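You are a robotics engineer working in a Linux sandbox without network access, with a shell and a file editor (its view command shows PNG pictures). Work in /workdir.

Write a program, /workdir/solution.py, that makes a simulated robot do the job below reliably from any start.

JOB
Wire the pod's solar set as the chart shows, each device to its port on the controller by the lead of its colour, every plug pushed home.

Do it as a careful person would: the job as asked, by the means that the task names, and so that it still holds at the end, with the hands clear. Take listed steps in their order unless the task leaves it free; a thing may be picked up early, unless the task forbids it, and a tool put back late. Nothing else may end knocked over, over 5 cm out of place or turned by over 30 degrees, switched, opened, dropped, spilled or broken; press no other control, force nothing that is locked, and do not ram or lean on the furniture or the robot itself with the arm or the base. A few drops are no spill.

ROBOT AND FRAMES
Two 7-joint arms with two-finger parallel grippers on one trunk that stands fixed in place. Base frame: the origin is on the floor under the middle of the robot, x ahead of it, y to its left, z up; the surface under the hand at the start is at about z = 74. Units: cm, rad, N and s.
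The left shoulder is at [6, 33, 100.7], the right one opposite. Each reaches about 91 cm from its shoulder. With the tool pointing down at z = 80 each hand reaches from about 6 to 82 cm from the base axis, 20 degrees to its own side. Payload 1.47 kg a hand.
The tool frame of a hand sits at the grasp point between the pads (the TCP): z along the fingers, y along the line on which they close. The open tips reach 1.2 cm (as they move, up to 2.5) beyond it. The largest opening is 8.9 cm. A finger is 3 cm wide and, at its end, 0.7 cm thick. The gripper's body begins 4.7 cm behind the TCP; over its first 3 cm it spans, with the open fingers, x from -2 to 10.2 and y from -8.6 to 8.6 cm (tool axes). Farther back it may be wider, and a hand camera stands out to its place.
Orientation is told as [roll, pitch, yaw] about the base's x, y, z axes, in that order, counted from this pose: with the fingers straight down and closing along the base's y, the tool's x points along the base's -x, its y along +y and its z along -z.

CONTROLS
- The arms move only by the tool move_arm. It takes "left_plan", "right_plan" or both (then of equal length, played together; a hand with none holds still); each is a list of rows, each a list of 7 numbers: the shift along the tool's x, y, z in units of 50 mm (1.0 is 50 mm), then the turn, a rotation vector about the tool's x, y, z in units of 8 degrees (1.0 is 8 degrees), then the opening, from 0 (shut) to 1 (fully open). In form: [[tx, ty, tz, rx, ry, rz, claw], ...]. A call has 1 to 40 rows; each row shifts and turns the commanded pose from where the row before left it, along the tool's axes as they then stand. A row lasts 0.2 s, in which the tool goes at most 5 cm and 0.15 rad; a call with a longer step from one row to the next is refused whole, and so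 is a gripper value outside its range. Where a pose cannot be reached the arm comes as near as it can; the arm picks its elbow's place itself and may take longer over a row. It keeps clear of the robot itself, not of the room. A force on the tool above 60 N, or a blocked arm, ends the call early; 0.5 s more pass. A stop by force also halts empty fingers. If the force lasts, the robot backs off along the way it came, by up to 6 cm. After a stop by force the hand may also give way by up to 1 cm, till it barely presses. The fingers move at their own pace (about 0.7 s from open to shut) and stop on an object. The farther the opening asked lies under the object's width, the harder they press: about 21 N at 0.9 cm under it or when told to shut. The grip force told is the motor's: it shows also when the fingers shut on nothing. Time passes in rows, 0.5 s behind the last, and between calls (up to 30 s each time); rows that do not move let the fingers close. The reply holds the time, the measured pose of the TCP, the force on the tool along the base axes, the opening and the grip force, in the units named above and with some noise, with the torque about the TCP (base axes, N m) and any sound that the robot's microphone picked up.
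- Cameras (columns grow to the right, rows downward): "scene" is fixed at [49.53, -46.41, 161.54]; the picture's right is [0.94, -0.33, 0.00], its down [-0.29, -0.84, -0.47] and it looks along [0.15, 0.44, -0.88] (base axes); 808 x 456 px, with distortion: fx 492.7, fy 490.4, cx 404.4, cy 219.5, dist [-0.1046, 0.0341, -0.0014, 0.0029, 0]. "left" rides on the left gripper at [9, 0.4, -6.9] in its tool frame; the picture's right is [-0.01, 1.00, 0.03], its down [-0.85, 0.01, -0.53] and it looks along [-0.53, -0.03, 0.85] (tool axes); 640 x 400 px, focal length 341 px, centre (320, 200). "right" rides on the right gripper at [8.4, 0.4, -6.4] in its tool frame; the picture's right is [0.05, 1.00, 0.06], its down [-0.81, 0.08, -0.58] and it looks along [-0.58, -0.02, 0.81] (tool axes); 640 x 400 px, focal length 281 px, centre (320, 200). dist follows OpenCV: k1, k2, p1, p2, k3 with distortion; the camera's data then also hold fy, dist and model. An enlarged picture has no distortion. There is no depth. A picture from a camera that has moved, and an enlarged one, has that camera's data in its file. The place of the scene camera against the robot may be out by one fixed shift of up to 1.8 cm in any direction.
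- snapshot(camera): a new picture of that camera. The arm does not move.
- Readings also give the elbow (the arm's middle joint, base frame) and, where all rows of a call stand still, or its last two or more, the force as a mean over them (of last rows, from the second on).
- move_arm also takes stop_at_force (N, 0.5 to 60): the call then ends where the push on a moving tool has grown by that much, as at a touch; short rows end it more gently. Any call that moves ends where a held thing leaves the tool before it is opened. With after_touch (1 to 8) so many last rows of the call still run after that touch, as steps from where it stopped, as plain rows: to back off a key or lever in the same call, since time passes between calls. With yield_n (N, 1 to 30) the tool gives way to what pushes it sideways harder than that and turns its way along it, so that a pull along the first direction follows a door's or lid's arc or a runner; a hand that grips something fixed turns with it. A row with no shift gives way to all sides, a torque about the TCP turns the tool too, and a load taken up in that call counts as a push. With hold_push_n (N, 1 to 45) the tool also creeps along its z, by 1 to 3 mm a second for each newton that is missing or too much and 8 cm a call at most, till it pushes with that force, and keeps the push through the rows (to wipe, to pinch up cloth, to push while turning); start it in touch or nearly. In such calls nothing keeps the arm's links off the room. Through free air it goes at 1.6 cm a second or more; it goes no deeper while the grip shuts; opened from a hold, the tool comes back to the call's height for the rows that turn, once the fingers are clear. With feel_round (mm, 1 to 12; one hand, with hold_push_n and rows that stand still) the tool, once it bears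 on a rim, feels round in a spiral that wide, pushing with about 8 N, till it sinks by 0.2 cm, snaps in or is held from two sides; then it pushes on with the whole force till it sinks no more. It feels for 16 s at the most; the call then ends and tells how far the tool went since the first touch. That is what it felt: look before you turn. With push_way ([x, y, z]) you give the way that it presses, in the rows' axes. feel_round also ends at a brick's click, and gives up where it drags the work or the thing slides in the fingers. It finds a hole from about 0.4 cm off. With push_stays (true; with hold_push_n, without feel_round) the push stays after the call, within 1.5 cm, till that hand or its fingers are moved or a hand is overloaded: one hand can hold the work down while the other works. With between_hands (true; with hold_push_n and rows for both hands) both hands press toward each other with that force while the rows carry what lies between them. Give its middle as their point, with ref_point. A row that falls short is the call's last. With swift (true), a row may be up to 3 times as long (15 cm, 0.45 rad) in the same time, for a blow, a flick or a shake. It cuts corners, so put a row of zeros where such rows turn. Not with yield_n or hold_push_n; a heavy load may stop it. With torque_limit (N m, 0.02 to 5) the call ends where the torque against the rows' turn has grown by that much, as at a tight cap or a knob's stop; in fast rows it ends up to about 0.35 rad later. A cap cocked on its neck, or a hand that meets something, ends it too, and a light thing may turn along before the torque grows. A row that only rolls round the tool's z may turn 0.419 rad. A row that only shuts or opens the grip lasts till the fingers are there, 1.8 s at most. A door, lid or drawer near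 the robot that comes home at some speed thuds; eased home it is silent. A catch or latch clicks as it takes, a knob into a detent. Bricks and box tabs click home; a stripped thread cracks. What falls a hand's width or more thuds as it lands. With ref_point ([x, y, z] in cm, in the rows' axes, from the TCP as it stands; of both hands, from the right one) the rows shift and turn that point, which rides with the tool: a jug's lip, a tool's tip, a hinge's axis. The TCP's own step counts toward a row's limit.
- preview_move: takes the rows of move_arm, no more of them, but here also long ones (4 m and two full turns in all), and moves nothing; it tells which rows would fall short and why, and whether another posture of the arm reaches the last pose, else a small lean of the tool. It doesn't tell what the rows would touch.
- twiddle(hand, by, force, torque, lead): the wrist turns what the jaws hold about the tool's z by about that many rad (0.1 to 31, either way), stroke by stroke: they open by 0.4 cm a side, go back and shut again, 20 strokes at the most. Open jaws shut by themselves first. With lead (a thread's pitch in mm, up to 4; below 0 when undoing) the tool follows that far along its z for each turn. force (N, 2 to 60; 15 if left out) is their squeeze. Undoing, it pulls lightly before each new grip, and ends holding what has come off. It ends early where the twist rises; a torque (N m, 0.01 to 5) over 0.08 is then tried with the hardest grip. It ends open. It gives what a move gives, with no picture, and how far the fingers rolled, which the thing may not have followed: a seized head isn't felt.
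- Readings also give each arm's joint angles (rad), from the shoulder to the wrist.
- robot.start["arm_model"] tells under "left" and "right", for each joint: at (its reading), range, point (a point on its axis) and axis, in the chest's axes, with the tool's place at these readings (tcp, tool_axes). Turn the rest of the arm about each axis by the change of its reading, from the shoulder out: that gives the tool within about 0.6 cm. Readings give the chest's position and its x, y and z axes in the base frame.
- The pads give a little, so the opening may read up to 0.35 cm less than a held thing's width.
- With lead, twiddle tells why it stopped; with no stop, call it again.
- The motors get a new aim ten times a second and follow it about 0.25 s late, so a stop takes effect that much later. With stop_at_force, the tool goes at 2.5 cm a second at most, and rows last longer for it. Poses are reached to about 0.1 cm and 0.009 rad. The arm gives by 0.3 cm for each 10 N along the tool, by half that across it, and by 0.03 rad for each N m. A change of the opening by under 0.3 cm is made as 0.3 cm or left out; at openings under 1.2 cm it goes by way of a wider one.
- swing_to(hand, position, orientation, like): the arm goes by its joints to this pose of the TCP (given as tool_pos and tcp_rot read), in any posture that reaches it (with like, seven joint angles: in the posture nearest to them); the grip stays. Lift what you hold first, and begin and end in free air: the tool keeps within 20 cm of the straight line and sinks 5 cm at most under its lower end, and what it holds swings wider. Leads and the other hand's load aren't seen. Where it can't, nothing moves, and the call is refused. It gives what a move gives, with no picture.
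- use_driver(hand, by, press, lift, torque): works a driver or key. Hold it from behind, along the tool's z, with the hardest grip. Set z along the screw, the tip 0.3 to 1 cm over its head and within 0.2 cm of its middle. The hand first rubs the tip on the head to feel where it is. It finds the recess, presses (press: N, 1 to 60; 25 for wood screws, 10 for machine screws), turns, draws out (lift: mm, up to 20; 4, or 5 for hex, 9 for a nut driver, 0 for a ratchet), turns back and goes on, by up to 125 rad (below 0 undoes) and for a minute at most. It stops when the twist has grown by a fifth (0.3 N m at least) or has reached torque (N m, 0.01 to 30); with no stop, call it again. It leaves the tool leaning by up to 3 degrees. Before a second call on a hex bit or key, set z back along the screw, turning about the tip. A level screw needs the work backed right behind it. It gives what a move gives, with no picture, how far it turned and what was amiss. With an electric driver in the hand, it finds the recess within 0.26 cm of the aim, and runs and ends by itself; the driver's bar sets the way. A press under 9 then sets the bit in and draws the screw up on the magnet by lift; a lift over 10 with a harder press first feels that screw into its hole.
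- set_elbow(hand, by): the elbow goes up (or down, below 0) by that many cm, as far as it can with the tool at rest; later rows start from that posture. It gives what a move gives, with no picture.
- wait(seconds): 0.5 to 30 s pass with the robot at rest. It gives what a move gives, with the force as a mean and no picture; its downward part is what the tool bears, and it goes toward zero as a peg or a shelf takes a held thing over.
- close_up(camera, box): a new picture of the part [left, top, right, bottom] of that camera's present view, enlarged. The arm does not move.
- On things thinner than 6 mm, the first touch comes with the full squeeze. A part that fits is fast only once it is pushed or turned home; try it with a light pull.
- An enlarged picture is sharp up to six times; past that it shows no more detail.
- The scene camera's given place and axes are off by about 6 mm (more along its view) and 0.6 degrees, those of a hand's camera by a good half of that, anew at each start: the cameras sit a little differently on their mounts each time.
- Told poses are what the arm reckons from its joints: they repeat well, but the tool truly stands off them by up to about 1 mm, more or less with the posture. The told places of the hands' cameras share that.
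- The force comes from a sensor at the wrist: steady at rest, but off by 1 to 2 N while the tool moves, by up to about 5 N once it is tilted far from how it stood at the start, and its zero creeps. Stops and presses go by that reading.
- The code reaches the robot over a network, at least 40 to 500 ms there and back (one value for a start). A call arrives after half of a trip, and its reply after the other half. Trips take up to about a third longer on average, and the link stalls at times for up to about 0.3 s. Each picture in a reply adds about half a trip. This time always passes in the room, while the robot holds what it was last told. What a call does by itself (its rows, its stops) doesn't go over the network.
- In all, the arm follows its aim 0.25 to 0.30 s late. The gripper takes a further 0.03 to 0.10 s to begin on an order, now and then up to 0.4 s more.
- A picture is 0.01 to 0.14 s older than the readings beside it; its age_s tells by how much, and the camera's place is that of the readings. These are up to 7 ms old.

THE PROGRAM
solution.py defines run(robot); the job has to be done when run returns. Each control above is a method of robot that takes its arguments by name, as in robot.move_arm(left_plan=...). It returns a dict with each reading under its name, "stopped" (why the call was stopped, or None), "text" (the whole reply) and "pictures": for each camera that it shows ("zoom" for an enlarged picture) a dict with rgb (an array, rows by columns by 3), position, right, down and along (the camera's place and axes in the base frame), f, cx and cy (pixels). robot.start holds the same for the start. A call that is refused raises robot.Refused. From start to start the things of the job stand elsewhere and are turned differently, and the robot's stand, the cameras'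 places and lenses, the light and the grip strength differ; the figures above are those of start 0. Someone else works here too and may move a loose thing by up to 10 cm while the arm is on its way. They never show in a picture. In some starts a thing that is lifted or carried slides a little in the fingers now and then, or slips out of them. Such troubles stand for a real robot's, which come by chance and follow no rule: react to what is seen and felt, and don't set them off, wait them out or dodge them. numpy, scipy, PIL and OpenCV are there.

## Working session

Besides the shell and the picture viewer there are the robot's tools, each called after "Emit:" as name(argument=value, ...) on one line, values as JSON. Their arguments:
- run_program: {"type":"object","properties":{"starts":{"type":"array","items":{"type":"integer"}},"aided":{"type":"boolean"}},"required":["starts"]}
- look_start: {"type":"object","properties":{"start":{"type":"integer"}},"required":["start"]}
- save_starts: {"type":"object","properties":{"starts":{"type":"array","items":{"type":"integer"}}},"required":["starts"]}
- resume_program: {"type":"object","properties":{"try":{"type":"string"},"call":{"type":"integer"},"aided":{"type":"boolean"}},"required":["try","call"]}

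Start 0 reads:
time_s: 0.0
left_tool_pos: [41.56, 20.44, 106.46]
left_tcp_rot: [0.0, -0.002, 0.0]
left_contact_force: [0.0, 0.0, 0.0]
left_moment: [0.0, 0.0, 0.0]
left_width: 8.88
left_grasp_force: 0.1
left_joint angles: [0.993, -0.414, -0.531, 2.103, -0.208, 1.403, -2.604]
left_elbow: [4.0, 40.91, 129.32]
right_tool_pos: [42.13, -19.07, 105.3]
right_tcp_rot: [-0.005, 0.0, 0.007]
right_contact_force: [0.0, 0.0, 0.0]
right_moment: [0.0, 0.0, 0.0]
right_width: 8.88
right_grasp_force: 0.0
right_joint angles: [1.147, -0.403, -0.641, 2.101, -0.246, 1.379, -2.555]
right_elbow: [5.71, -41.3, 129.31]
chest position: [-0.02, 0.01, 100.7]
chest axes: [[1.0, 0.0002, 0.0], [-0.0002, 1.0, 0.0], [0.0, 0.0, 1.0]]
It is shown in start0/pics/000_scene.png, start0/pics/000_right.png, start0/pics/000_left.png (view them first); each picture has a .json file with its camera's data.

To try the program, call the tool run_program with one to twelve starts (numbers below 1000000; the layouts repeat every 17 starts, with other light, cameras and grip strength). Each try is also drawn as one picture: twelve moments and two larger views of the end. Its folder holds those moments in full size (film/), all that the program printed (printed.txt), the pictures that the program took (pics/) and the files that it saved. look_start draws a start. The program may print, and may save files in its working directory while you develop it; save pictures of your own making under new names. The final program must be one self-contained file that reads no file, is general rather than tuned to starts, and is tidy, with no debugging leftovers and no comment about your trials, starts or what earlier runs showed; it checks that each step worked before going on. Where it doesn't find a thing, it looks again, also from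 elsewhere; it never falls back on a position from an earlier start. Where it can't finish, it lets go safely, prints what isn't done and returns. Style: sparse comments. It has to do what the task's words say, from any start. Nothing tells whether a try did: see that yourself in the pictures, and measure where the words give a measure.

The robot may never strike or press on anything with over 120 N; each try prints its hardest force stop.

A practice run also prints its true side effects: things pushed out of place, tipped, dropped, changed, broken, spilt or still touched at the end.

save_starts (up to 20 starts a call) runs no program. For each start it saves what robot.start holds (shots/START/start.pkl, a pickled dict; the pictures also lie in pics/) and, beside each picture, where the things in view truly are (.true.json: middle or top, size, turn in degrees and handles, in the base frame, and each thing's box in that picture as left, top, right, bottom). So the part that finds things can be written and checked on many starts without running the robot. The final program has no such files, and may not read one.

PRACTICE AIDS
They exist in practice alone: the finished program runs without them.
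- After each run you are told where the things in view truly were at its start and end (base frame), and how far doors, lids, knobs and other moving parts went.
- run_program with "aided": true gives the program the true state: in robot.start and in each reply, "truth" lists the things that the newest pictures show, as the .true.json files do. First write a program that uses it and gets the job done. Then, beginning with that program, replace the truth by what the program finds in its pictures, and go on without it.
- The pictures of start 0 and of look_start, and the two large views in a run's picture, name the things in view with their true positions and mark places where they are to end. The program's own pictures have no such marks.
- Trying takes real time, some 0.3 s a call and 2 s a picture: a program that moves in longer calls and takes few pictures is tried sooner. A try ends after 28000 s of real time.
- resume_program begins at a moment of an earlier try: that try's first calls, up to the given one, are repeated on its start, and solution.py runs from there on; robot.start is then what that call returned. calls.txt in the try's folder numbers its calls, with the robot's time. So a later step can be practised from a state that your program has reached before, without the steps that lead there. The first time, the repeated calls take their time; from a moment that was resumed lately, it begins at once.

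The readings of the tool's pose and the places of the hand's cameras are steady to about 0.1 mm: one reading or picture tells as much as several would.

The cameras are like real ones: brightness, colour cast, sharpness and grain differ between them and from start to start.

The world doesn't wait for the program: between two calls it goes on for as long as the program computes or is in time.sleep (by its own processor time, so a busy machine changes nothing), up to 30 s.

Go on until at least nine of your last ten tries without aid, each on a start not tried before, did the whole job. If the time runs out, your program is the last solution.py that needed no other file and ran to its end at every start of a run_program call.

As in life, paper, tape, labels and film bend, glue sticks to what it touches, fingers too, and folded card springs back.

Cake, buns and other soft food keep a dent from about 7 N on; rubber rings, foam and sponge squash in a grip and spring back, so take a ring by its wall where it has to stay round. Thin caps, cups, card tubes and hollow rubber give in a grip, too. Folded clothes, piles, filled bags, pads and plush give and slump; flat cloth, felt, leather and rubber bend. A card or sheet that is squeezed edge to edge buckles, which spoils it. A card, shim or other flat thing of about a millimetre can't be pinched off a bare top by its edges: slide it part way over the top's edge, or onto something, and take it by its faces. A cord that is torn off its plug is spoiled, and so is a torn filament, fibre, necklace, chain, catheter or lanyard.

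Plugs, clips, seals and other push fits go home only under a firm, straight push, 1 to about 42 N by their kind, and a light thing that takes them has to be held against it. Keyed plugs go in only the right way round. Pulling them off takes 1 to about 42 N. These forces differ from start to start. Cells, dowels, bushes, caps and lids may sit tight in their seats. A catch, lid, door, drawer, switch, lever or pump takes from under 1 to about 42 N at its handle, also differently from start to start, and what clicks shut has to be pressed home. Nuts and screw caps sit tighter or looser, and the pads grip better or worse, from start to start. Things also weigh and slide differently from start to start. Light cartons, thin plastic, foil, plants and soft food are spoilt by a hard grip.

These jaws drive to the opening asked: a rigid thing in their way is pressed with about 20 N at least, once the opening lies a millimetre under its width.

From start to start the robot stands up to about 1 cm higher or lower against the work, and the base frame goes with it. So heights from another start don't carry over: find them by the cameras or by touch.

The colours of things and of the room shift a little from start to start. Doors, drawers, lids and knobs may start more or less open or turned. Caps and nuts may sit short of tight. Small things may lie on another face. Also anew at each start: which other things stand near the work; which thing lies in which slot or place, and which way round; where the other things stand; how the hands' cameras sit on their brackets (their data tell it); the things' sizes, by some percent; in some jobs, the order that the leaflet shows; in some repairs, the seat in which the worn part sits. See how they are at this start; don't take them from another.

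```bash
cd /workdir; ls -laR . | head -50; cat start0/pics/*.json; nproc; free -g
```

```text
.:
total 16
drwxr-xr-x  4 agent agent 4096 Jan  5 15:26 .
drwxr-xr-x 22 root  root  4096 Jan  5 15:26 ..
drwxr-xr-x  2 agent agent 4096 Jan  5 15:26 pics
drwxr-xr-x  3 agent agent 4096 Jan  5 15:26 start0

./pics:
total 8
drwxr-xr-x 2 agent agent 4096 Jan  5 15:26 .
drwxr-xr-x 4 agent agent 4096 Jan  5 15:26 ..

./start0:
total 12
drwxr-xr-x 3 agent agent 4096 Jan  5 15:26 .
drwxr-xr-x 4 agent agent 4096 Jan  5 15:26 ..
drwxr-xr-x 2 agent agent 4096 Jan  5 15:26 pics

./start0/pics:
total 1380
drwxr-xr-x 2 agent agent   4096 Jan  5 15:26 .
drwxr-xr-x 3 agent agent   4096 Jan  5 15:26 ..
-rw-r--r-- 1 agent agent    197 Jan  1  1970 000_left.json
-rw-r--r-- 1 agent agent 377476 Jan  1  1970 000_left.png
-rw-r--r-- 1 agent agent    198 Jan  1  1970 000_right.json
-rw-r--r-- 1 agent agent 414767 Jan  1  1970 000_right.png
-rw-r--r-- 1 agent agent    275 Jan  1  1970 000_scene.json
-rw-r--r-- 1 agent agent 590465 Jan  1  1970 000_scene.png
{"position": [32.52, 20.84, 113.46], "right": [0.0065, 0.9994, -0.0359], "down": [0.8495, 0.0134, 0.5274], "along": [0.5276, -0.0339, -0.8489], "f": 341.2, "cx": 320.0, "cy": 200.0, "age_s": 0.107}{"position": [33.72, -18.77, 111.54], "right": [-0.0617, 0.9961, -0.063], "down": [0.8122, 0.0868, 0.5769], "along": [0.5801, -0.0156, -0.8145], "f": 281.1, "cx": 320.0, "cy": 200.0, "age_s": 0.124}{"position": [49.53, -46.41, 161.54], "right": [0.9449, -0.3273, 0.0], "down": [-0.2895, -0.8356, -0.467], "along": [0.1528, 0.4412, -0.8843], "f": 492.7, "cx": 404.4, "cy": 219.5, "fy": 490.4, "dist": [-0.1046, 0.0341, -0.0014, 0.0029, 0], "model": "radial", "age_s": 0.114}2
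               total        used        free      shared  buff/cache   available
Mem:               3           0           3           0           0           3
Swap:              0           0           0
```

View /workdir/start0/pics/000_scene.png

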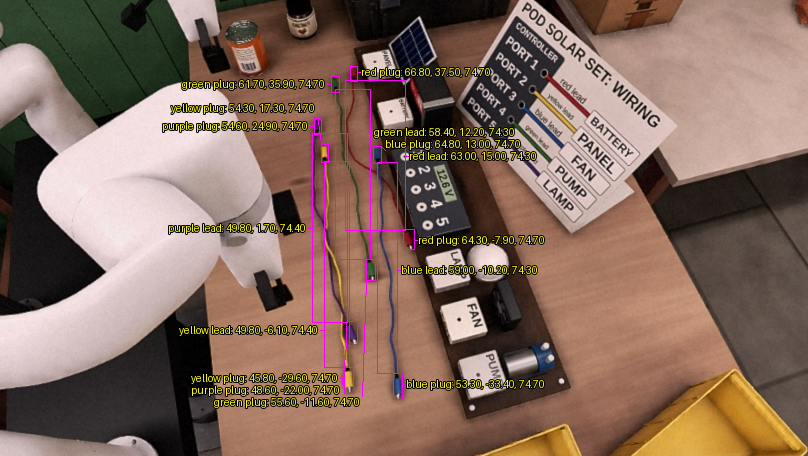

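View /workdir/start0/pics/000_right.png

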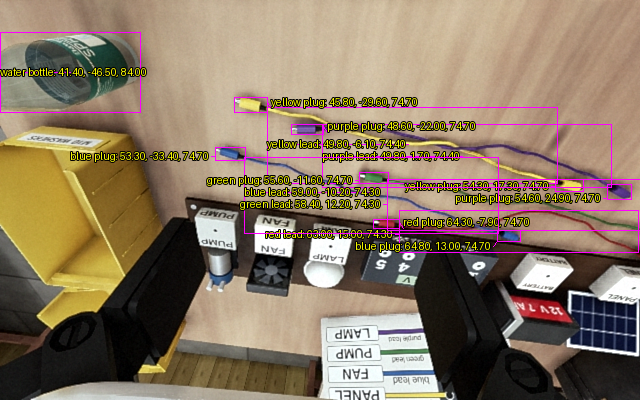

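View /workdir/start0/pics/000_left.png

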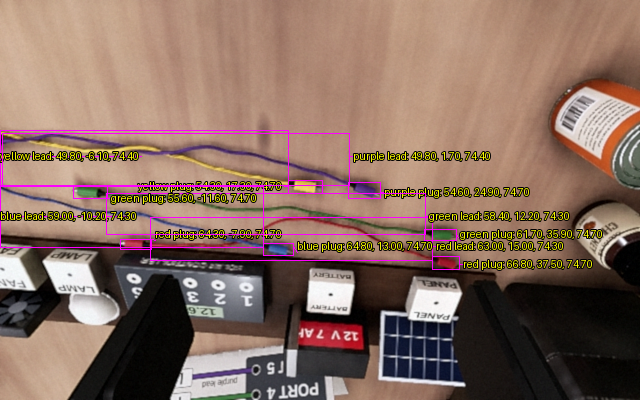

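Emit:
save_starts(starts=[0,1,2,3,4,5,6,7,8,9,10,11,12,13,14,15,16])

```text
shots/0: start.pkl, pics/000_scene.true.json, pics/000_right.true.json, pics/000_left.true.json
shots/1: start.pkl, pics/000_scene.true.json, pics/000_right.true.json, pics/000_left.true.json
shots/2: start.pkl, pics/000_scene.true.json, pics/000_right.true.json, pics/000_left.true.json
shots/3: start.pkl, pics/000_scene.true.json, pics/000_right.true.json, pics/000_left.true.json
shots/4: start.pkl, pics/000_scene.true.json, pics/000_right.true.json, pics/000_left.true.json
shots/5: start.pkl, pics/000_scene.true.json, pics/000_right.true.json, pics/000_left.true.json
shots/6: start.pkl, pics/000_scene.true.json, pics/000_right.true.json, pics/000_left.true.json
shots/7: start.pkl, pics/000_scene.true.json, pics/000_right.true.json, pics/000_left.true.json
shots/8: start.pkl, pics/000_scene.true.json, pics/000_right.true.json, pics/000_left.true.json
shots/9: start.pkl, pics/000_scene.true.json, pics/000_right.true.json, pics/000_left.true.json
shots/10: start.pkl, pics/000_scene.true.json, pics/000_right.true.json, pics/000_left.true.json
shots/11: start.pkl, pics/000_scene.true.json, pics/000_right.true.json, pics/000_left.true.json
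shots/12: start.pkl, pics/000_scene.true.json, pics/000_right.true.json, pics/000_left.true.json
shots/13: start.pkl, pics/000_scene.true.json, pics/000_right.true.json, pics/000_left.true.json
shots/14: start.pkl, pics/000_scene.true.json, pics/000_right.true.json, pics/000_left.true.json
shots/15: start.pkl, pics/000_scene.true.json, pics/000_right.true.json, pics/000_left.true.json
shots/16: start.pkl, pics/000_scene.true.json, pics/000_right.true.json, pics/000_left.true.json
```

```bash
cd /workdir; ls -la shots/0 shots/0/pics; cat shots/0/pics/000_scene.true.json; python3 -c "
import pickle
d=pickle.load(open('shots/0/start.pkl','rb'))
for k,v in d.items():
    if k=='pictures':
        for c,p in v.items(): print(c,{a:(b if a!='rgb' else b.shape) for a,b in p.items()})
    else: print(k,v)
"; python3 -V; pip list 2>/dev/null; fc-list | head -30; which gcc g++
```

```text
shots/0:
total 2600
drwxr-xr-x  3 agent agent    4096 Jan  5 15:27 .
drwxr-xr-x 19 agent agent    4096 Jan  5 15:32 ..
drwxr-xr-x  2 agent agent    4096 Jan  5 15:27 pics
-rw-r--r--  1 agent agent 2646085 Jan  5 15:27 start.pkl

shots/0/pics:
total 1396
drwxr-xr-x 2 agent agent   4096 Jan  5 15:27 .
drwxr-xr-x 3 agent agent   4096 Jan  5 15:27 ..
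-rw-r--r-- 1 agent agent    197 Jan  1  1970 000_left.json
-rw-r--r-- 1 agent agent 378896 Jan  1  1970 000_left.png
-rw-r--r-- 1 agent agent   2652 Jan  1  1970 000_left.true.json
-rw-r--r-- 1 agent agent    198 Jan  1  1970 000_right.json
-rw-r--r-- 1 agent agent 415997 Jan  1  1970 000_right.png
-rw-r--r-- 1 agent agent   2713 Jan  1  1970 000_right.true.json
-rw-r--r-- 1 agent agent    275 Jan  1  1970 000_scene.json
-rw-r--r-- 1 agent agent 594843 Jan  1  1970 000_scene.png
-rw-r--r-- 1 agent agent   2740 Jan  1  1970 000_scene.true.json
{"time_s": 0.0, "things": [{"name": "yellow lead", "centre": [49.8, -6.1, 74.4], "corners": [[53.9, 15.3, 74.7], [53.9, 15.3, 74.7], [46.1, -27.6, 74.7], [46.1, -27.6, 74.7]], "top_z": 74.8, "box": [324, 161, 349, 367]}, {"name": "yellow plug", "centre": [54.3, 17.3, 74.7], "size": [1.3, 1.3, 4.4], "yaw": 169.0, "tilt": 90, "foot_top_z": [73.9, 75.4], "box": [321, 144, 328, 162]}, {"name": "yellow plug", "centre": [45.8, -29.6, 74.7], "size": [1.3, 1.3, 4.4], "yaw": -10.0, "tilt": 90, "foot_top_z": [73.9, 75.4], "box": [344, 367, 353, 393]}, {"name": "red lead", "centre": [63.0, 15.0, 74.3], "corners": [[64.4, -5.9, 74.7], [66.1, 35.6, 74.7], [66.1, 35.6, 74.7], [64.4, -5.9, 74.7]], "top_z": 74.7, "box": [345, 80, 405, 230]}, {"name": "red plug", "centre": [66.8, 37.5, 74.7], "size": [1.3, 1.3, 4.4], "yaw": -17.0, "tilt": 90, "foot_top_z": [74.0, 75.4], "box": [350, 66, 357, 81]}, {"name": "red plug", "centre": [64.3, -7.9, 74.7], "size": [1.3, 1.3, 4.4], "yaw": 175.0, "tilt": 90, "foot_top_z": [74.0, 75.4], "box": [403, 229, 414, 249]}, {"name": "purple lead", "centre": [49.8, 1.7, 74.4], "corners": [[53.9, 23.1, 74.7], [53.9, 23.1, 74.7], [48.4, -20.0, 74.7], [48.4, -20.0, 74.7]], "top_z": 74.8, "box": [312, 133, 347, 322]}, {"name":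 "purple plug", "centre": [54.6, 24.9, 74.7], "size": [1.3, 1.3, 4.4], "yaw": -22.0, "tilt": 90, "foot_top_z": [73.9, 75.4], "box": [314, 118, 321, 134]}, {"name": "purple plug", "centre": [48.6, -22.0, 74.7], "size": [1.3, 1.3, 4.4], "yaw": -176.0, "tilt": 90, "foot_top_z": [73.9, 75.4], "box": [346, 321, 357, 345]}, {"name": "blue lead", "centre": [59.0, -10.2, 74.3], "corners": [[64.3, 11.1, 74.7], [64.3, 11.1, 74.7], [53.8, -31.4, 74.7], [53.8, -31.4, 74.7]], "top_z": 74.7, "box": [377, 162, 397, 373]}, {"name": "blue plug", "centre": [64.8, 13.0, 74.7], "size": [1.3, 1.3, 4.4], "yaw": -125.0, "tilt": 90, "foot_top_z": [74.0, 75.4], "box": [373, 146, 381, 163]}, {"name": "blue plug", "centre": [53.3, -33.4, 74.7], "size": [1.3, 1.3, 4.4], "yaw": 129.0, "tilt": 90, "foot_top_z": [74.0, 75.4], "box": [393, 373, 402, 399]}, {"name": "green lead", "centre": [58.4, 12.2, 74.3], "corners": [[61.4, 33.9, 74.7], [61.4, 33.9, 74.7], [55.8, -9.6, 74.7], [55.8, -9.6, 74.7]], "top_z": 74.7, "box": [335, 89, 370, 259]}, {"name": "green plug", "centre": [61.7, 35.9, 74.7], "size": [1.3, 1.3, 4.4], "yaw": 16.0, "tilt": 90, "foot_top_z": [74.0, 75.4], "box": [331, 76, 339, 92]}, {"name": "green plug", "centre": [55.6, -11.6, 74.7], "size": [1.3, 1.3, 4.4], "yaw": -3.0, "tilt": 90, "foot_top_z": [74.0, 75.4], "box": [366, 259, 375, 280]}, {"name": "water bottle", "centre": [41.4, -46.5, 84.0], "size": [6.0, 6.0, 20.0], "yaw": -101.0, "tilt": 0, "foot_top_z": [74.0, 94.0]}]}stopped None
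text time_s: 0.0
left_tool_pos: [41.56, 20.44, 106.46]
left_tcp_rot: [0.0, -0.002, 0.0]
left_contact_force: [0.0, 0.0, 0.0]
left_moment: [0.0, 0.0, 0.0]
left_width: 8.88
left_grasp_force: 0.1
left_joint angles: [0.993, -0.414, -0.531, 2.103, -0.208, 1.403, -2.604]
left_elbow: [4.0, 40.91, 129.32]
right_tool_pos: [42.13, -19.07, 105.3]
right_tcp_rot: [-0.005, 0.0, 0.007]
right_contact_force: [0.0, 0.0, 0.0]
right_moment: [0.0, 0.0, 0.0]
right_width: 8.88
right_grasp_force: 0.0
right_joint angles: [1.147, -0.403, -0.641, 2.101, -0.246, 1.379, -2.555]
right_elbow: [5.71, -41.3, 129.31]
chest position: [-0.02, 0.01, 100.7]
chest axes: [[1.0, 0.0002, 0.0], [-0.0002, 1.0, 0.0], [0.0, 0.0, 1.0]]
time_s 0.0
left_tool_pos [41.56, 20.44, 106.46]
left_tcp_rot [0.0, -0.002, 0.0]
left_contact_force [0.0, 0.0, 0.0]
left_moment [0.0, 0.0, 0.0]
left_width 8.88
left_grasp_force 0.1
left_joint angles [0.993, -0.414, -0.531, 2.103, -0.208, 1.403, -2.604]
left_elbow [4.0, 40.91, 129.32]
right_tool_pos [42.13, -19.07, 105.3]
right_tcp_rot [-0.005, 0.0, 0.007]
right_contact_force [0.0, 0.0, 0.0]
right_moment [0.0, 0.0, 0.0]
right_width 8.88
right_grasp_force 0.0
right_joint angles [1.147, -0.403, -0.641, 2.101, -0.246, 1.379, -2.555]
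right_elbow [5.71, -41.3, 129.31]
chest position [-0.02, 0.01, 100.7]
chest axes [[1.0, 0.0002, 0.0], [-0.0002, 1.0, 0.0], [0.0, 0.0, 1.0]]
scene {'position': array([ 49.53, -46.41, 161.54]), 'right': array([ 0.9449, -0.3273,  0.    ]), 'down': array([-0.2895, -0.8356, -0.467 ]), 'along': array([ 0.1528,  0.4412, -0.8843]), 'f': 492.7, 'cx': 404.4, 'cy': 219.5, 'fy': 490.4, 'dist': array([-0.1046,  0.0341, -0.0014,  0.0029,  0.    ]), 'model': 'radial', 'age_s': 0.114, 'rgb': (456, 808, 3)}
right {'position': array([ 33.72, -18.77, 111.54]), 'right': array([-0.0617,  0.9961, -0.063 ]), 'down': array([0.8122, 0.0868, 0.5769]), 'along': array([ 0.5801, -0.0156, -0.8145]), 'f': 281.1, 'cx': 320.0, 'cy': 200.0, 'age_s': 0.124, 'rgb': (400, 640, 3)}
left {'position': array([ 32.52,  20.84, 113.46]), 'right': array([ 0.0065,  0.9994, -0.0359]), 'down': array([0.8495, 0.0134, 0.5274]), 'along': array([ 0.5276, -0.0339, -0.8489]), 'f': 341.2, 'cx': 320.0, 'cy': 200.0, 'age_s': 0.107, 'rgb': (400, 640, 3)}
arm_model {'left': {'at': [0.99379, -0.41452, -0.53006, 2.10382, -0.20839, 1.40307, -2.60455], 'range': [[-3.05433, 3.05433], [-2.02458, 2.05949], [-3.05433, 3.05433], [-0.05236, 3.15905], [-3.05433, 3.05433], [-1.65806, 3.10669], [-3.05433, 3.05433]], 'point': [[6.0, 33.0, 0.0], [6.0, 33.0, 0.0], [-0.44, 42.89, 26.82], [4.05, 40.86, 28.64], [34.98, 24.33, 30.44], [34.98, 24.33, 30.44], [41.52, 20.45, 20.75]], 'axis': [[0.0, 0.0, -1.0], [0.8381, 0.5455, 0.0], [0.2197, -0.3375, -0.9153], [0.4706, 0.8585, -0.2036], [-0.8476, 0.504, 0.1658], [0.5112, 0.8595, 0.0004], [-0.0011, 0.0002, 1.0]], 'slides': [False, False, False, False, False, False, False], 'tcp': [41.54, 20.44, 5.77], 'tool_axes': [[-1.0, -0.0005, -0.0011], [-0.0005, 1.0, -0.0002], [0.0011, -0.0002, -1.0]]}, 'right': {'at':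 [1.14651, -0.40369, -0.64141, 2.1019, -0.24574, 1.37864, -2.55464], 'range': [[-3.05433, 3.05433], [-2.02458, 2.05949], [-3.05433, 3.05433], [-0.05236, 3.15905], [-3.05433, 3.05433], [-1.65806, 3.10669], [-3.05433, 3.05433]], 'point': [[6.0, -33.0, 0.0], [6.0, -33.0, 0.0], [1.26, -43.49, 26.95], [5.72, -41.26, 28.6], [35.83, -23.21, 29.32], [35.83, -23.21, 29.32], [42.13, -19.01, 19.59]], 'axis': [[0.0, 0.0, 1.0], [-0.9113, 0.4117, 0.0], [-0.1617, -0.3579, 0.9196], [-0.5037, 0.8313, 0.235], [0.8136, 0.5479, -0.1944], [-0.5592, 0.829, -0.0038], [-0.0007, -0.0051, -1.0]], 'slides': [False, False, False, False, False, False, False], 'tcp': [42.12, -19.09, 4.61], 'tool_axes': [[-1.0, -0.0065, 0.0008], [-0.0065, 1.0, -0.0051], [-0.0007, -0.0051, -1.0]]}}
Python 3.13.15bash: fc-list: command not found
which: no gcc in (/usr/local/sbin:/usr/local/bin:/usr/sbin:/usr/bin:/sbin:/bin)
which: no g++ in (/usr/local/sbin:/usr/local/bin:/usr/sbin:/usr/bin:/sbin:/bin)
```

```bash
cd /workdir; python3 -c "
import cv2, numpy, scipy, PIL; print(cv2.__version__, numpy.__version__, scipy.__version__, PIL.__version__)
import site,os
for p in site.getsitepackages(): print(os.listdir(p))
"; find / -name "*.ttf" -o -name "*.otf" 2>/dev/null | head; mkdir -p v; python3 -c "
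from PIL import Image
for k in range(3):
    W=Image.new('RGB',(808*2,456*3))
    for i in range(6):
        s=k*6+i
        if s>16: break
        W.paste(Image.open(f'shots/{s}/pics/000_scene.png'),(808*(i%2),456*(i//2)))
    W.save(f'v/m{k}.png')
"
```

```text
4.12.0 2.3.5 1.16.1 12.3.0
['numpy.libs', 'mujoco', 'glfw', 'absl', 'numpy', 'mujoco.libs', 'pyopengl-3.1.10.dist-info', 'scipy', 'scipy-1.16.1.dist-info', 'pillow-12.3.0.dist-info', 'fsspec-2024.12.0.dist-info', 'fsspec', 'numpy-2.3.5.dist-info', 'importlib_resources', 'absl_py-2.2.2.dist-info', 'etils', 'glfw-2.10.0.dist-info', 'OpenGL', 'zipp', 'mujoco-3.10.0.dist-info', '__pycache__', 'PIL', 'pillow.libs', 'etils-1.12.0.dist-info', 'typing_extensions-4.15.0.dist-info', 'typing_extensions.py', 'importlib_resources-6.4.4.dist-info', 'zipp-3.21.0.dist-info', 'scipy.libs']
```

View /workdir/v/m0.png

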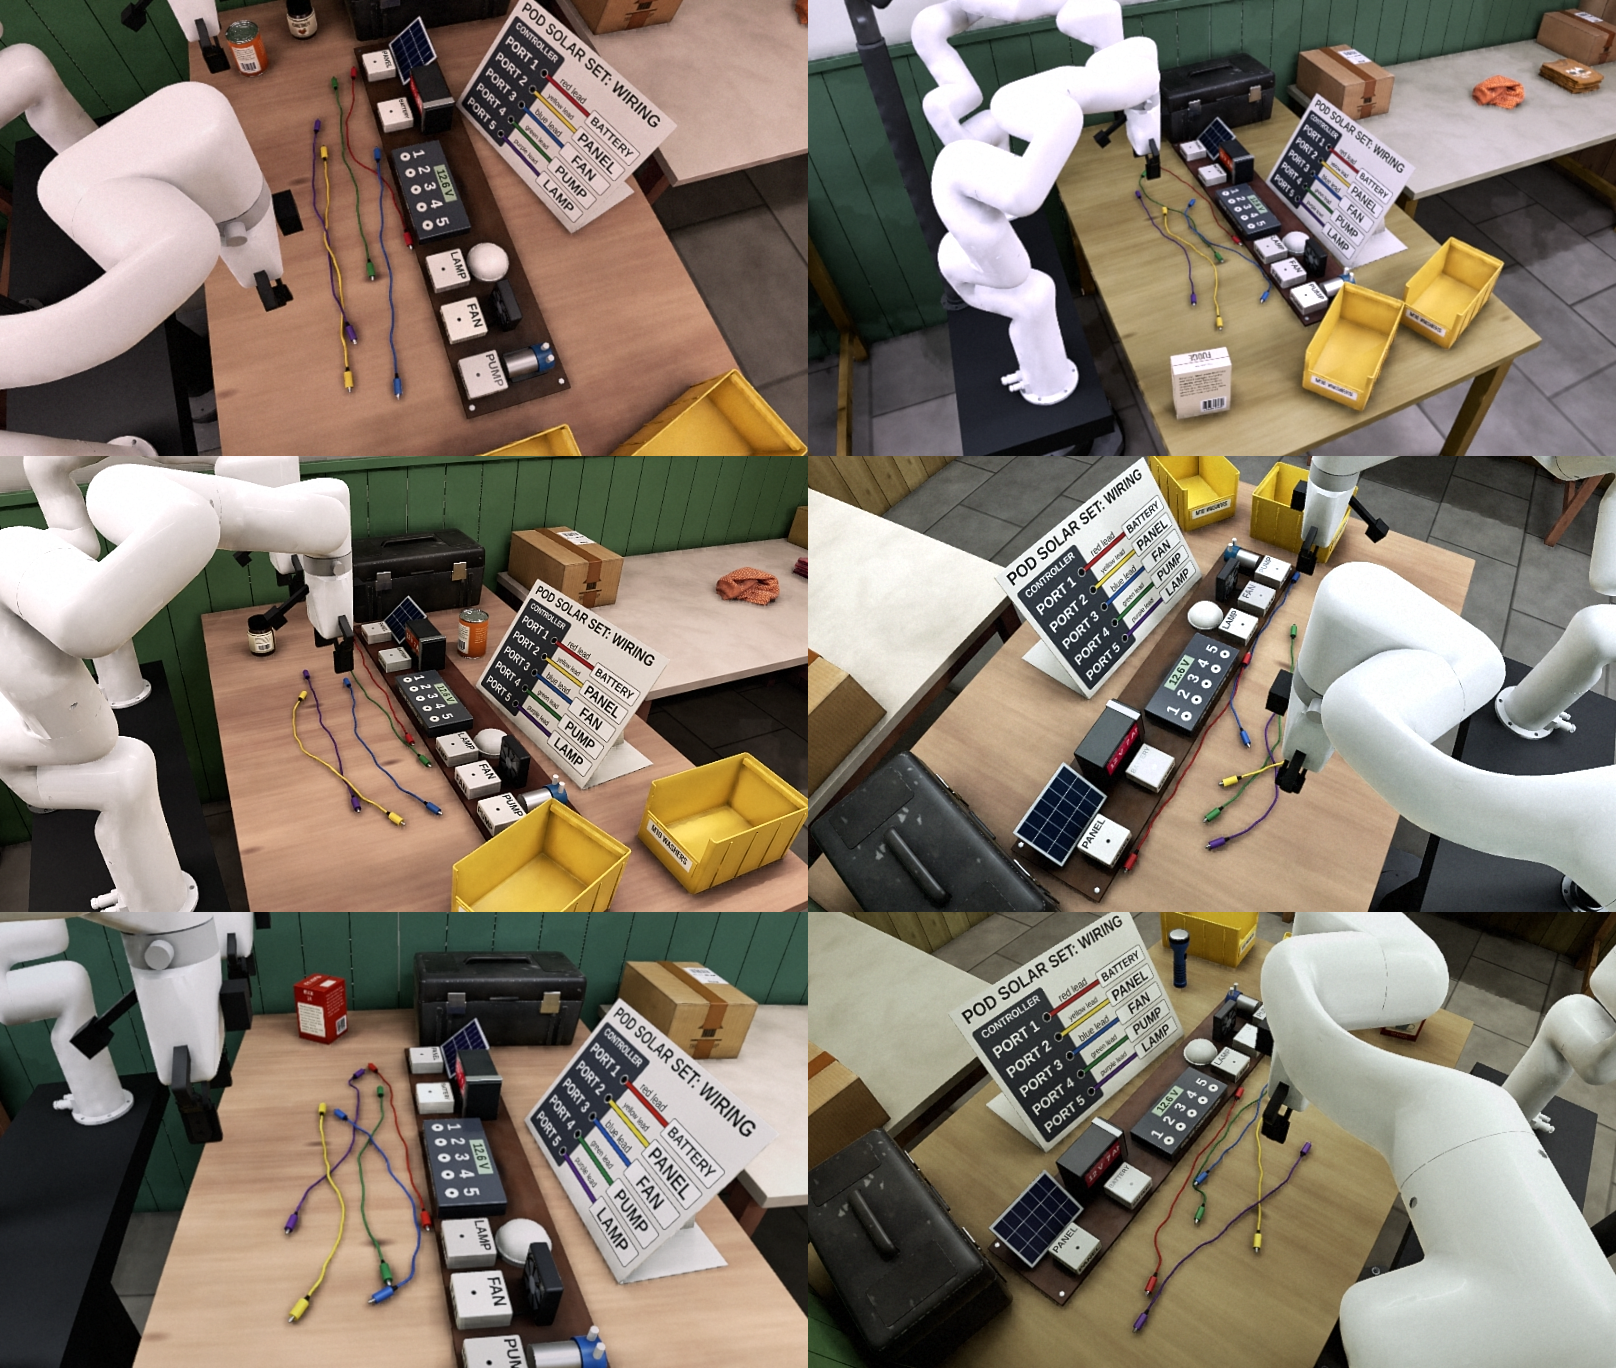

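View /workdir/v/m1.png

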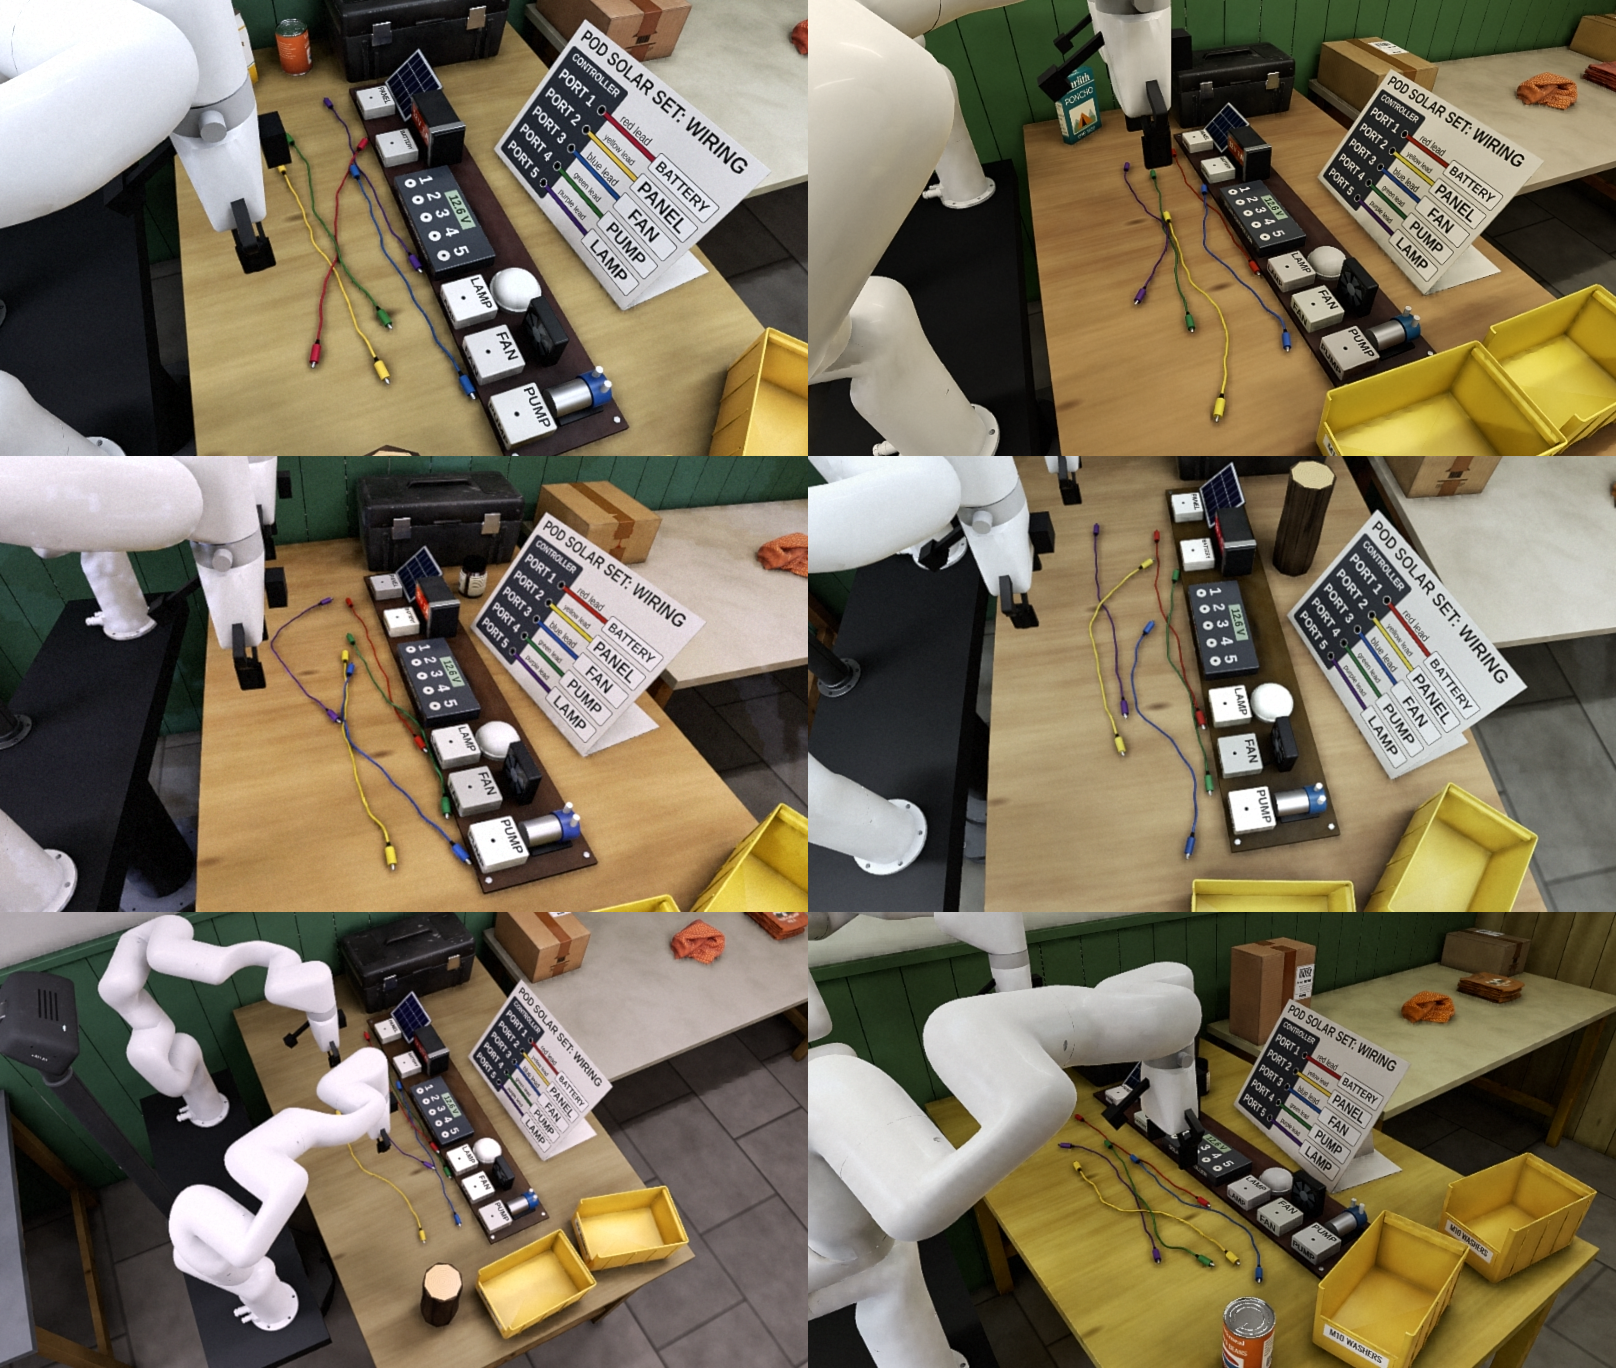

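View /workdir/v/m2.png

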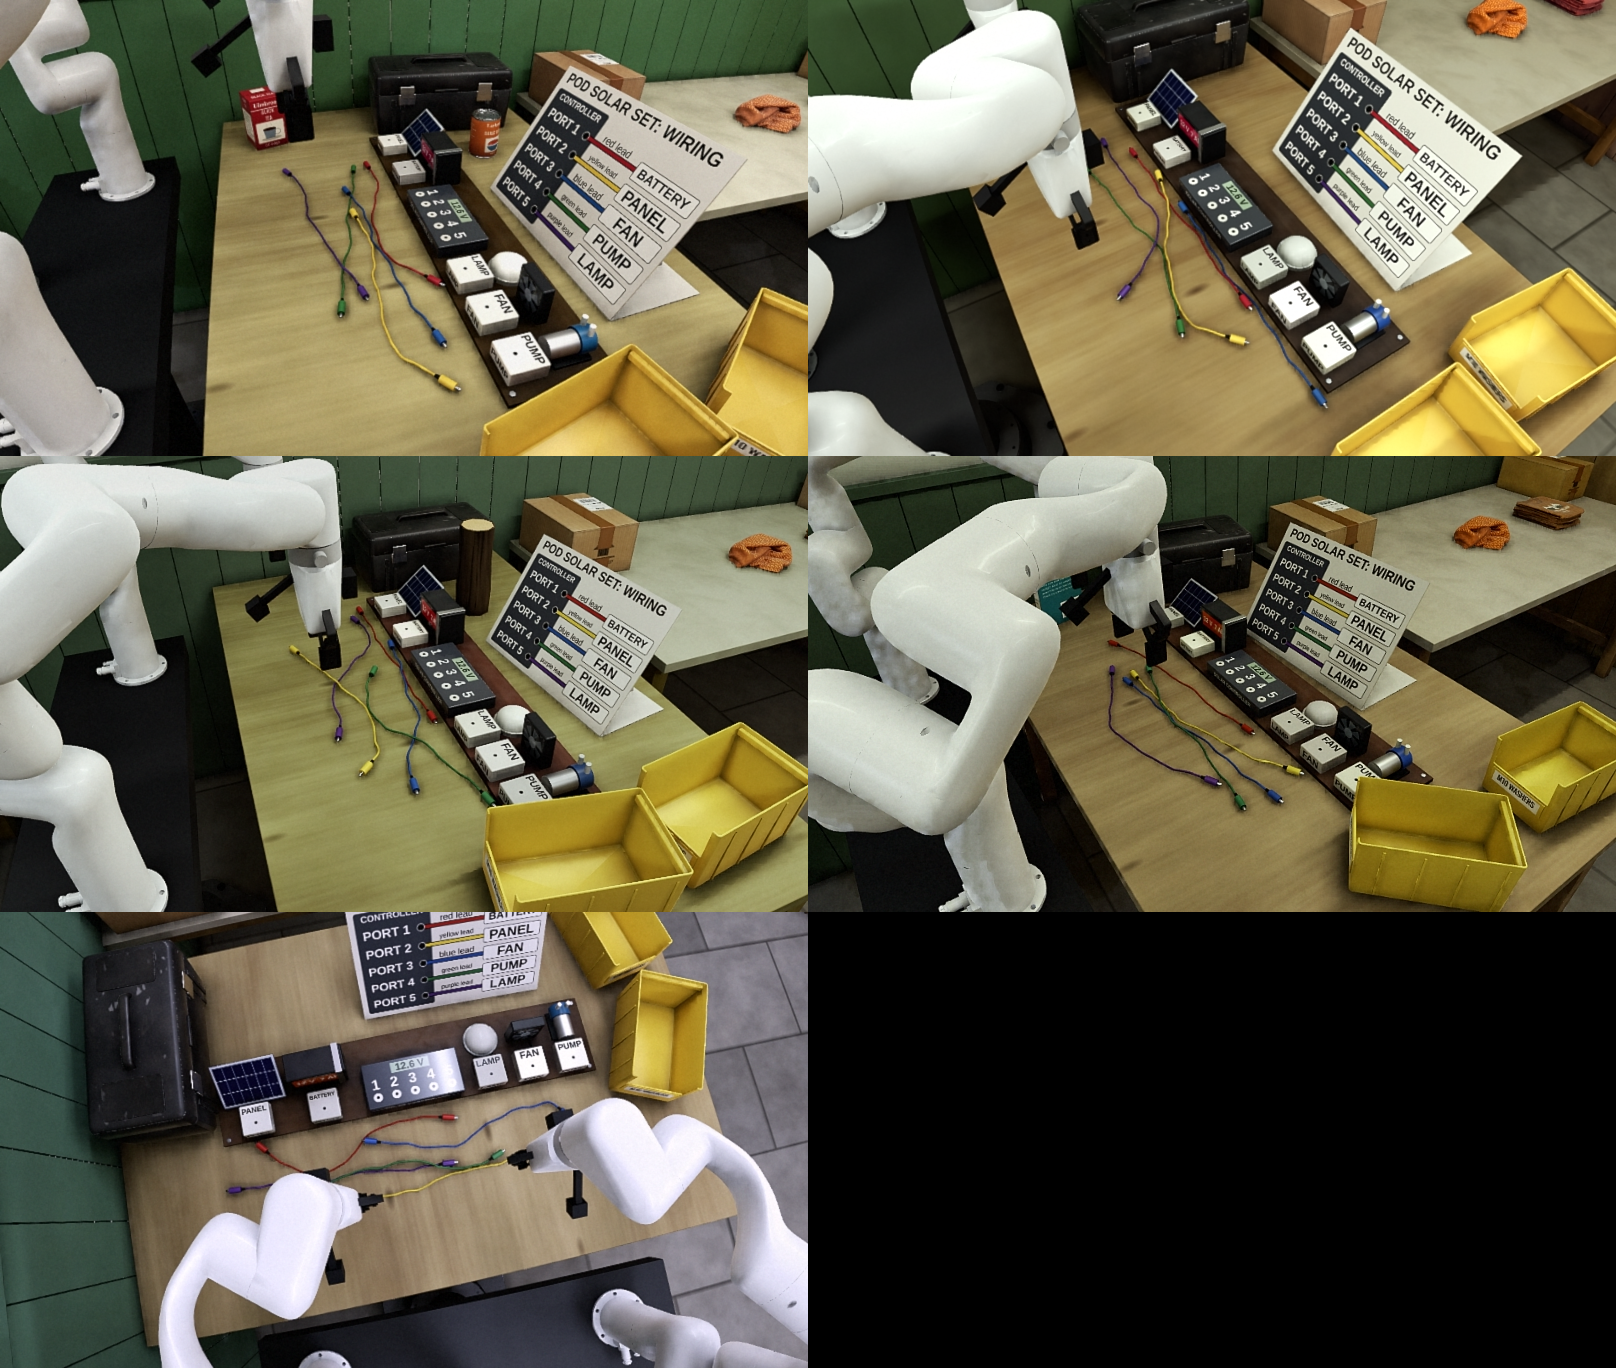

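```bash
cd /workdir; cat > base.py <<'EOF'
import numpy as np, cv2, pickle, time
from scipy.spatial.transform import Rotation as Rot
R0 = np.diag([-1.0, 1.0, -1.0])
def rot_of(rpy): return Rot.from_euler('xyz', rpy).as_matrix() @ R0
def rpy_of(R): return Rot.from_matrix(R @ R0).as_euler('xyz')
class B:
    def __init__(s, robot):
        s.r = robot; s.last = robot.start; s.n=0
    def pose(s, h):
        return np.array(s.last[h + '_tool_pos'], float), rot_of(s.last[h + '_tcp_rot'])
    def rows(s, h, way, claw, step=4.0, turn=0.13):
        p, R = s.pose(h); out = []
        for q, Q in way:
            q=np.array(q,float)
            rv = Rot.from_matrix(R.T @ Q).as_rotvec()
            n = int(max(1, np.ceil(np.linalg.norm(q - p) / step), np.ceil(np.linalg.norm(rv) / turn)))
            dR = Rot.from_rotvec(rv / n).as_matrix()
            for i in range(n):
                out.append([*(R.T @ (q - p) / n / 5), *(np.degrees(rv / n) / 8), claw]); R = R @ dR
            p = q
        return [[float(v) for v in r] for r in out]
    def go(s, h, way, claw, step=4.0, turn=0.13, **kw):
        rows = s.rows(h, way, claw, step, turn)
        for i in range(0, len(rows), 40):
            t=time.time()
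            s.last = s.r.move_arm(**{h + '_plan': rows[i:i + 40]}, **kw)
            L=s.last
            print(h, len(rows), 'pos', L[h+'_tool_pos'], L[h+'_tcp_rot'], 'F', L[h+'_contact_force'], 'w', L[h+'_width'], L[h+'_grasp_force'], 'stop', L['stopped'], 't', L['time_s'], 'real %.1f'%(time.time()-t), list(L.get('pictures',{})))
            if s.last['stopped']: break
        return s.last
    def snap(s, cam):
        t=time.time(); r = s.r.snapshot(camera=cam); print('snap %.1f'%(time.time()-t), r.get('time_s'), list(r)); return r['pictures'][cam]
    def zoom(s, cam, box):
        t=time.time(); r = s.r.close_up(camera=cam, box=[int(v) for v in box]); p=r['pictures']['zoom']; print('zoom %.1f'%(time.time()-t), box, {a:(b if a!='rgb' else b.shape) for a,b in p.items()}); return p
def project(p, X):
    d = np.asarray(X, float) - p['position']
    z = d @ p['along']
    return np.stack([p['cx'] + p['f'] * (d @ p['right']) / z, p['cy'] + p['f'] * (d @ p['down']) / z], -1)
EOF
cat base.py > solution.py; cat >> solution.py <<'EOF'
def run(robot):
    b = B(robot)
    sc = robot.start['pictures']['scene']
    b.go('right', [([62, -12, 96], rot_of([0, 0.45, 0]))], 1.0)
    print(b.last['text'])
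    p = b.snap('right')
    for X in ([64.3,-7.9,74.7],[55.6,-11.6,74.7],[68,-4,78],[66,-18,78]):
        u = project(p, X); b.zoom('right', [u[0]-54,u[1]-34,u[0]+54,u[1]+34])
    b.go('right', [([55, -20, 92], rot_of([0, -0.7, 0]))], 0.15)
    p = b.snap('right')
    b.snap('scene')
    u = project(sc, [50,-20,96]); b.zoom('scene', [u[0]-140,u[1]-90,u[0]+140,u[1]+90])
    b.go('right', [([55, -15, 100], rot_of([0, -1.2, 0]))], 0.15)
    u = project(sc, [50,-15,102]); b.zoom('scene', [u[0]-100,u[1]-70,u[0]+100,u[1]+70])
    b.go('right', [([55, -15, 100], rot_of([0, -1.2, 0])@Rot.from_rotvec([0,0,1.1]).as_matrix())], 0.15)
    u = project(sc, [48,-15,102]); b.zoom('scene', [u[0]-140,u[1]-100,u[0]+140,u[1]+100])
    b.go('right', [([55, -15, 100], rot_of([0, -1.5, 0])@Rot.from_rotvec([0,0,-1.1]).as_matrix())], 0.15)
    u = project(sc, [48,-15,102]); b.zoom('scene', [u[0]-140,u[1]-100,u[0]+140,u[1]+100])
    b.go('right', [([55, -15, 100], rot_of([0, -1.5, 0])@Rot.from_rotvec([0,0,0.47]).as_matrix())], 0.3)
    u = project(sc, [48,-15,102]); b.zoom('scene', [u[0]-140,u[1]-100,u[0]+140,u[1]+100])
EOF
python3 - <<'EOF'
import pickle, numpy as np
from base import *
np.set_printoptions(precision=2,suppress=True,linewidth=200)
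for s in range(17):
    d=pickle.load(open(f'shots/{s}/start.pkl','rb'))
    o=[s, d['chest position']]
    for h in ('left','right'):
        p=d['pictures'][h]; R=rot_of(d[h+'_tcp_rot']); P=np.array(d[h+'_tool_pos'])
        o+=[R.T@(p['position']-P), R.T@p['along'], p['f'], p['rgb'].shape[:2], 'dist' in p]
    print(*o, P)
EOF
```

```text
0 [-0.02, 0.01, 100.7] [ 9.03  0.4  -7.02] [-0.53 -0.03  0.85] 341.2 (400, 640) False [ 8.41  0.33 -6.24] [-0.58 -0.02  0.81] 281.1 (400, 640) False [ 42.13 -19.07 105.3 ]
1 [-0.01, -0.02, 100.7] [ 8.5   0.12 -6.56] [-0.52  0.05  0.85] 345.2 (400, 640) False [ 8.97  0.53 -6.75] [-0.48  0.03  0.88] 295.0 (400, 640) False [ 38.03  -9.25 107.37]
2 [0.0, -0.0, 100.7] [ 9.17 -0.23 -6.49] [-0.47 -0.04  0.88] 287.3 (400, 640) False [ 9.29 -0.64 -6.7 ] [-0.54  0.05  0.84] 314.5 (400, 640) False [ 43.02 -17.2  101.98]
3 [0.01, 0.01, 100.68] [ 9.48  0.26 -6.82] [-0.58 -0.01  0.82] 289.7 (400, 640) False [ 8.94 -0.31 -6.38] [-0.56  0.    0.83] 347.5 (400, 640) False [ 56.71 -28.11  99.74]
4 [0.01, -0.01, 100.69] [ 9.15 -0.2  -6.89] [-0.45  0.07  0.89] 280.5 (400, 640) False [ 8.88 -0.07 -6.81] [-0.57  0.    0.82] 323.2 (400, 640) False [ 42.05 -19.51 105.62]
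5 [0.01, 0.0, 100.69] [ 9.15 -0.35 -6.32] [-0.57  0.01  0.82] 312.3 (400, 640) False [ 8.95 -0.61 -6.65] [-0.58  0.03  0.81] 287.6 (400, 640) False [ 44.77 -11.72 104.26]
6 [-0.0, -0.01, 100.68] [ 8.87 -0.15 -6.34] [-0.54 -0.03  0.84] 306.7 (400, 640) False [ 8.38 -0.13 -6.26] [-0.56  0.01  0.83] 274.8 (400, 640) False [ 37.88 -26.63 108.3 ]
7 [-0.0, 0.0, 100.71] [ 8.46  0.21 -6.47] [-0.5  -0.01  0.87] 284.3 (400, 640) False [ 8.44  0.41 -6.33] [-0.48  0.04  0.88] 292.5 (400, 640) False [ 40.24 -22.96 109.8 ]
8 [-0.0, 0.01, 100.69] [ 8.63  0.11 -6.8 ] [-0.53  0.06  0.84] 328.2 (400, 640) False [ 9.34  0.22 -6.72] [-0.49  0.01  0.87] 280.9 (400, 640) False [ 42.96 -17.27 101.18]
9 [0.01, -0.01, 100.7] [ 9.02 -0.3  -6.43] [-0.46 -0.    0.89] 324.4 (400, 640) False [ 9.18  0.27 -6.77] [-0.58 -0.02  0.82] 339.1 (400, 640) False [ 37.64 -10.86 106.74]
10 [0.0, -0.01, 100.7] [ 8.75  0.37 -6.85] [-0.45  0.03  0.89] 293.9 (400, 640) False [ 9.07 -0.39 -6.13] [-0.44  0.01  0.9 ] 319.3 (400, 640) False [ 44.59 -12.25 101.86]
11 [-0.0, -0.01, 100.69] [ 8.38  0.39 -6.5 ] [-0.48 -0.    0.88] 309.9 (400, 640) False [ 9.1   0.23 -6.63] [-0.55  0.03  0.83] 315.2 (400, 640) False [ 50.57 -31.61 100.49]
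12 [-0.01, 0.01, 100.71] [ 9.16  0.39 -7.02] [-0.45  0.    0.89] 292.6 (400, 640) False [ 8.99  0.36 -6.42] [-0.58  0.    0.82] 325.0 (400, 640) False [ 42.1  -19.28 106.98]
13 [0.0, -0.0, 100.69] [ 9.44  0.51 -6.78] [-0.46  0.05  0.89] 313.1 (400, 640) False [ 9.49 -0.42 -6.4 ] [-0.45  0.05  0.89] 275.1 (400, 640) False [ 41.98 -19.56 102.48]
14 [-0.01, 0.02, 100.7] [ 9.4   0.23 -6.56] [-0.57  0.07  0.82] 283.2 (400, 640) False [ 8.77 -0.5  -6.45] [-0.54  0.06  0.84] 273.6 (400, 640) False [ 43.34 -16.27 103.4 ]
15 [-0.01, 0.01, 100.7] [ 8.84  0.43 -6.45] [-0.56 -0.02  0.83] 328.8 (400, 640) False [ 8.89  0.45 -6.18] [-0.57  0.07  0.82] 335.8 (400, 640) False [ 35.51 -29.72 109.07]
16 [-0.01, -0.0, 100.7] [ 8.34  0.37 -6.4 ] [-0.47  0.03  0.88] 314.3 (400, 640) False [ 8.96  0.03 -6.56] [-0.58 -0.02  0.81] 297.7 (400, 640) False [ 43.32 -16.27 100.5 ]
```

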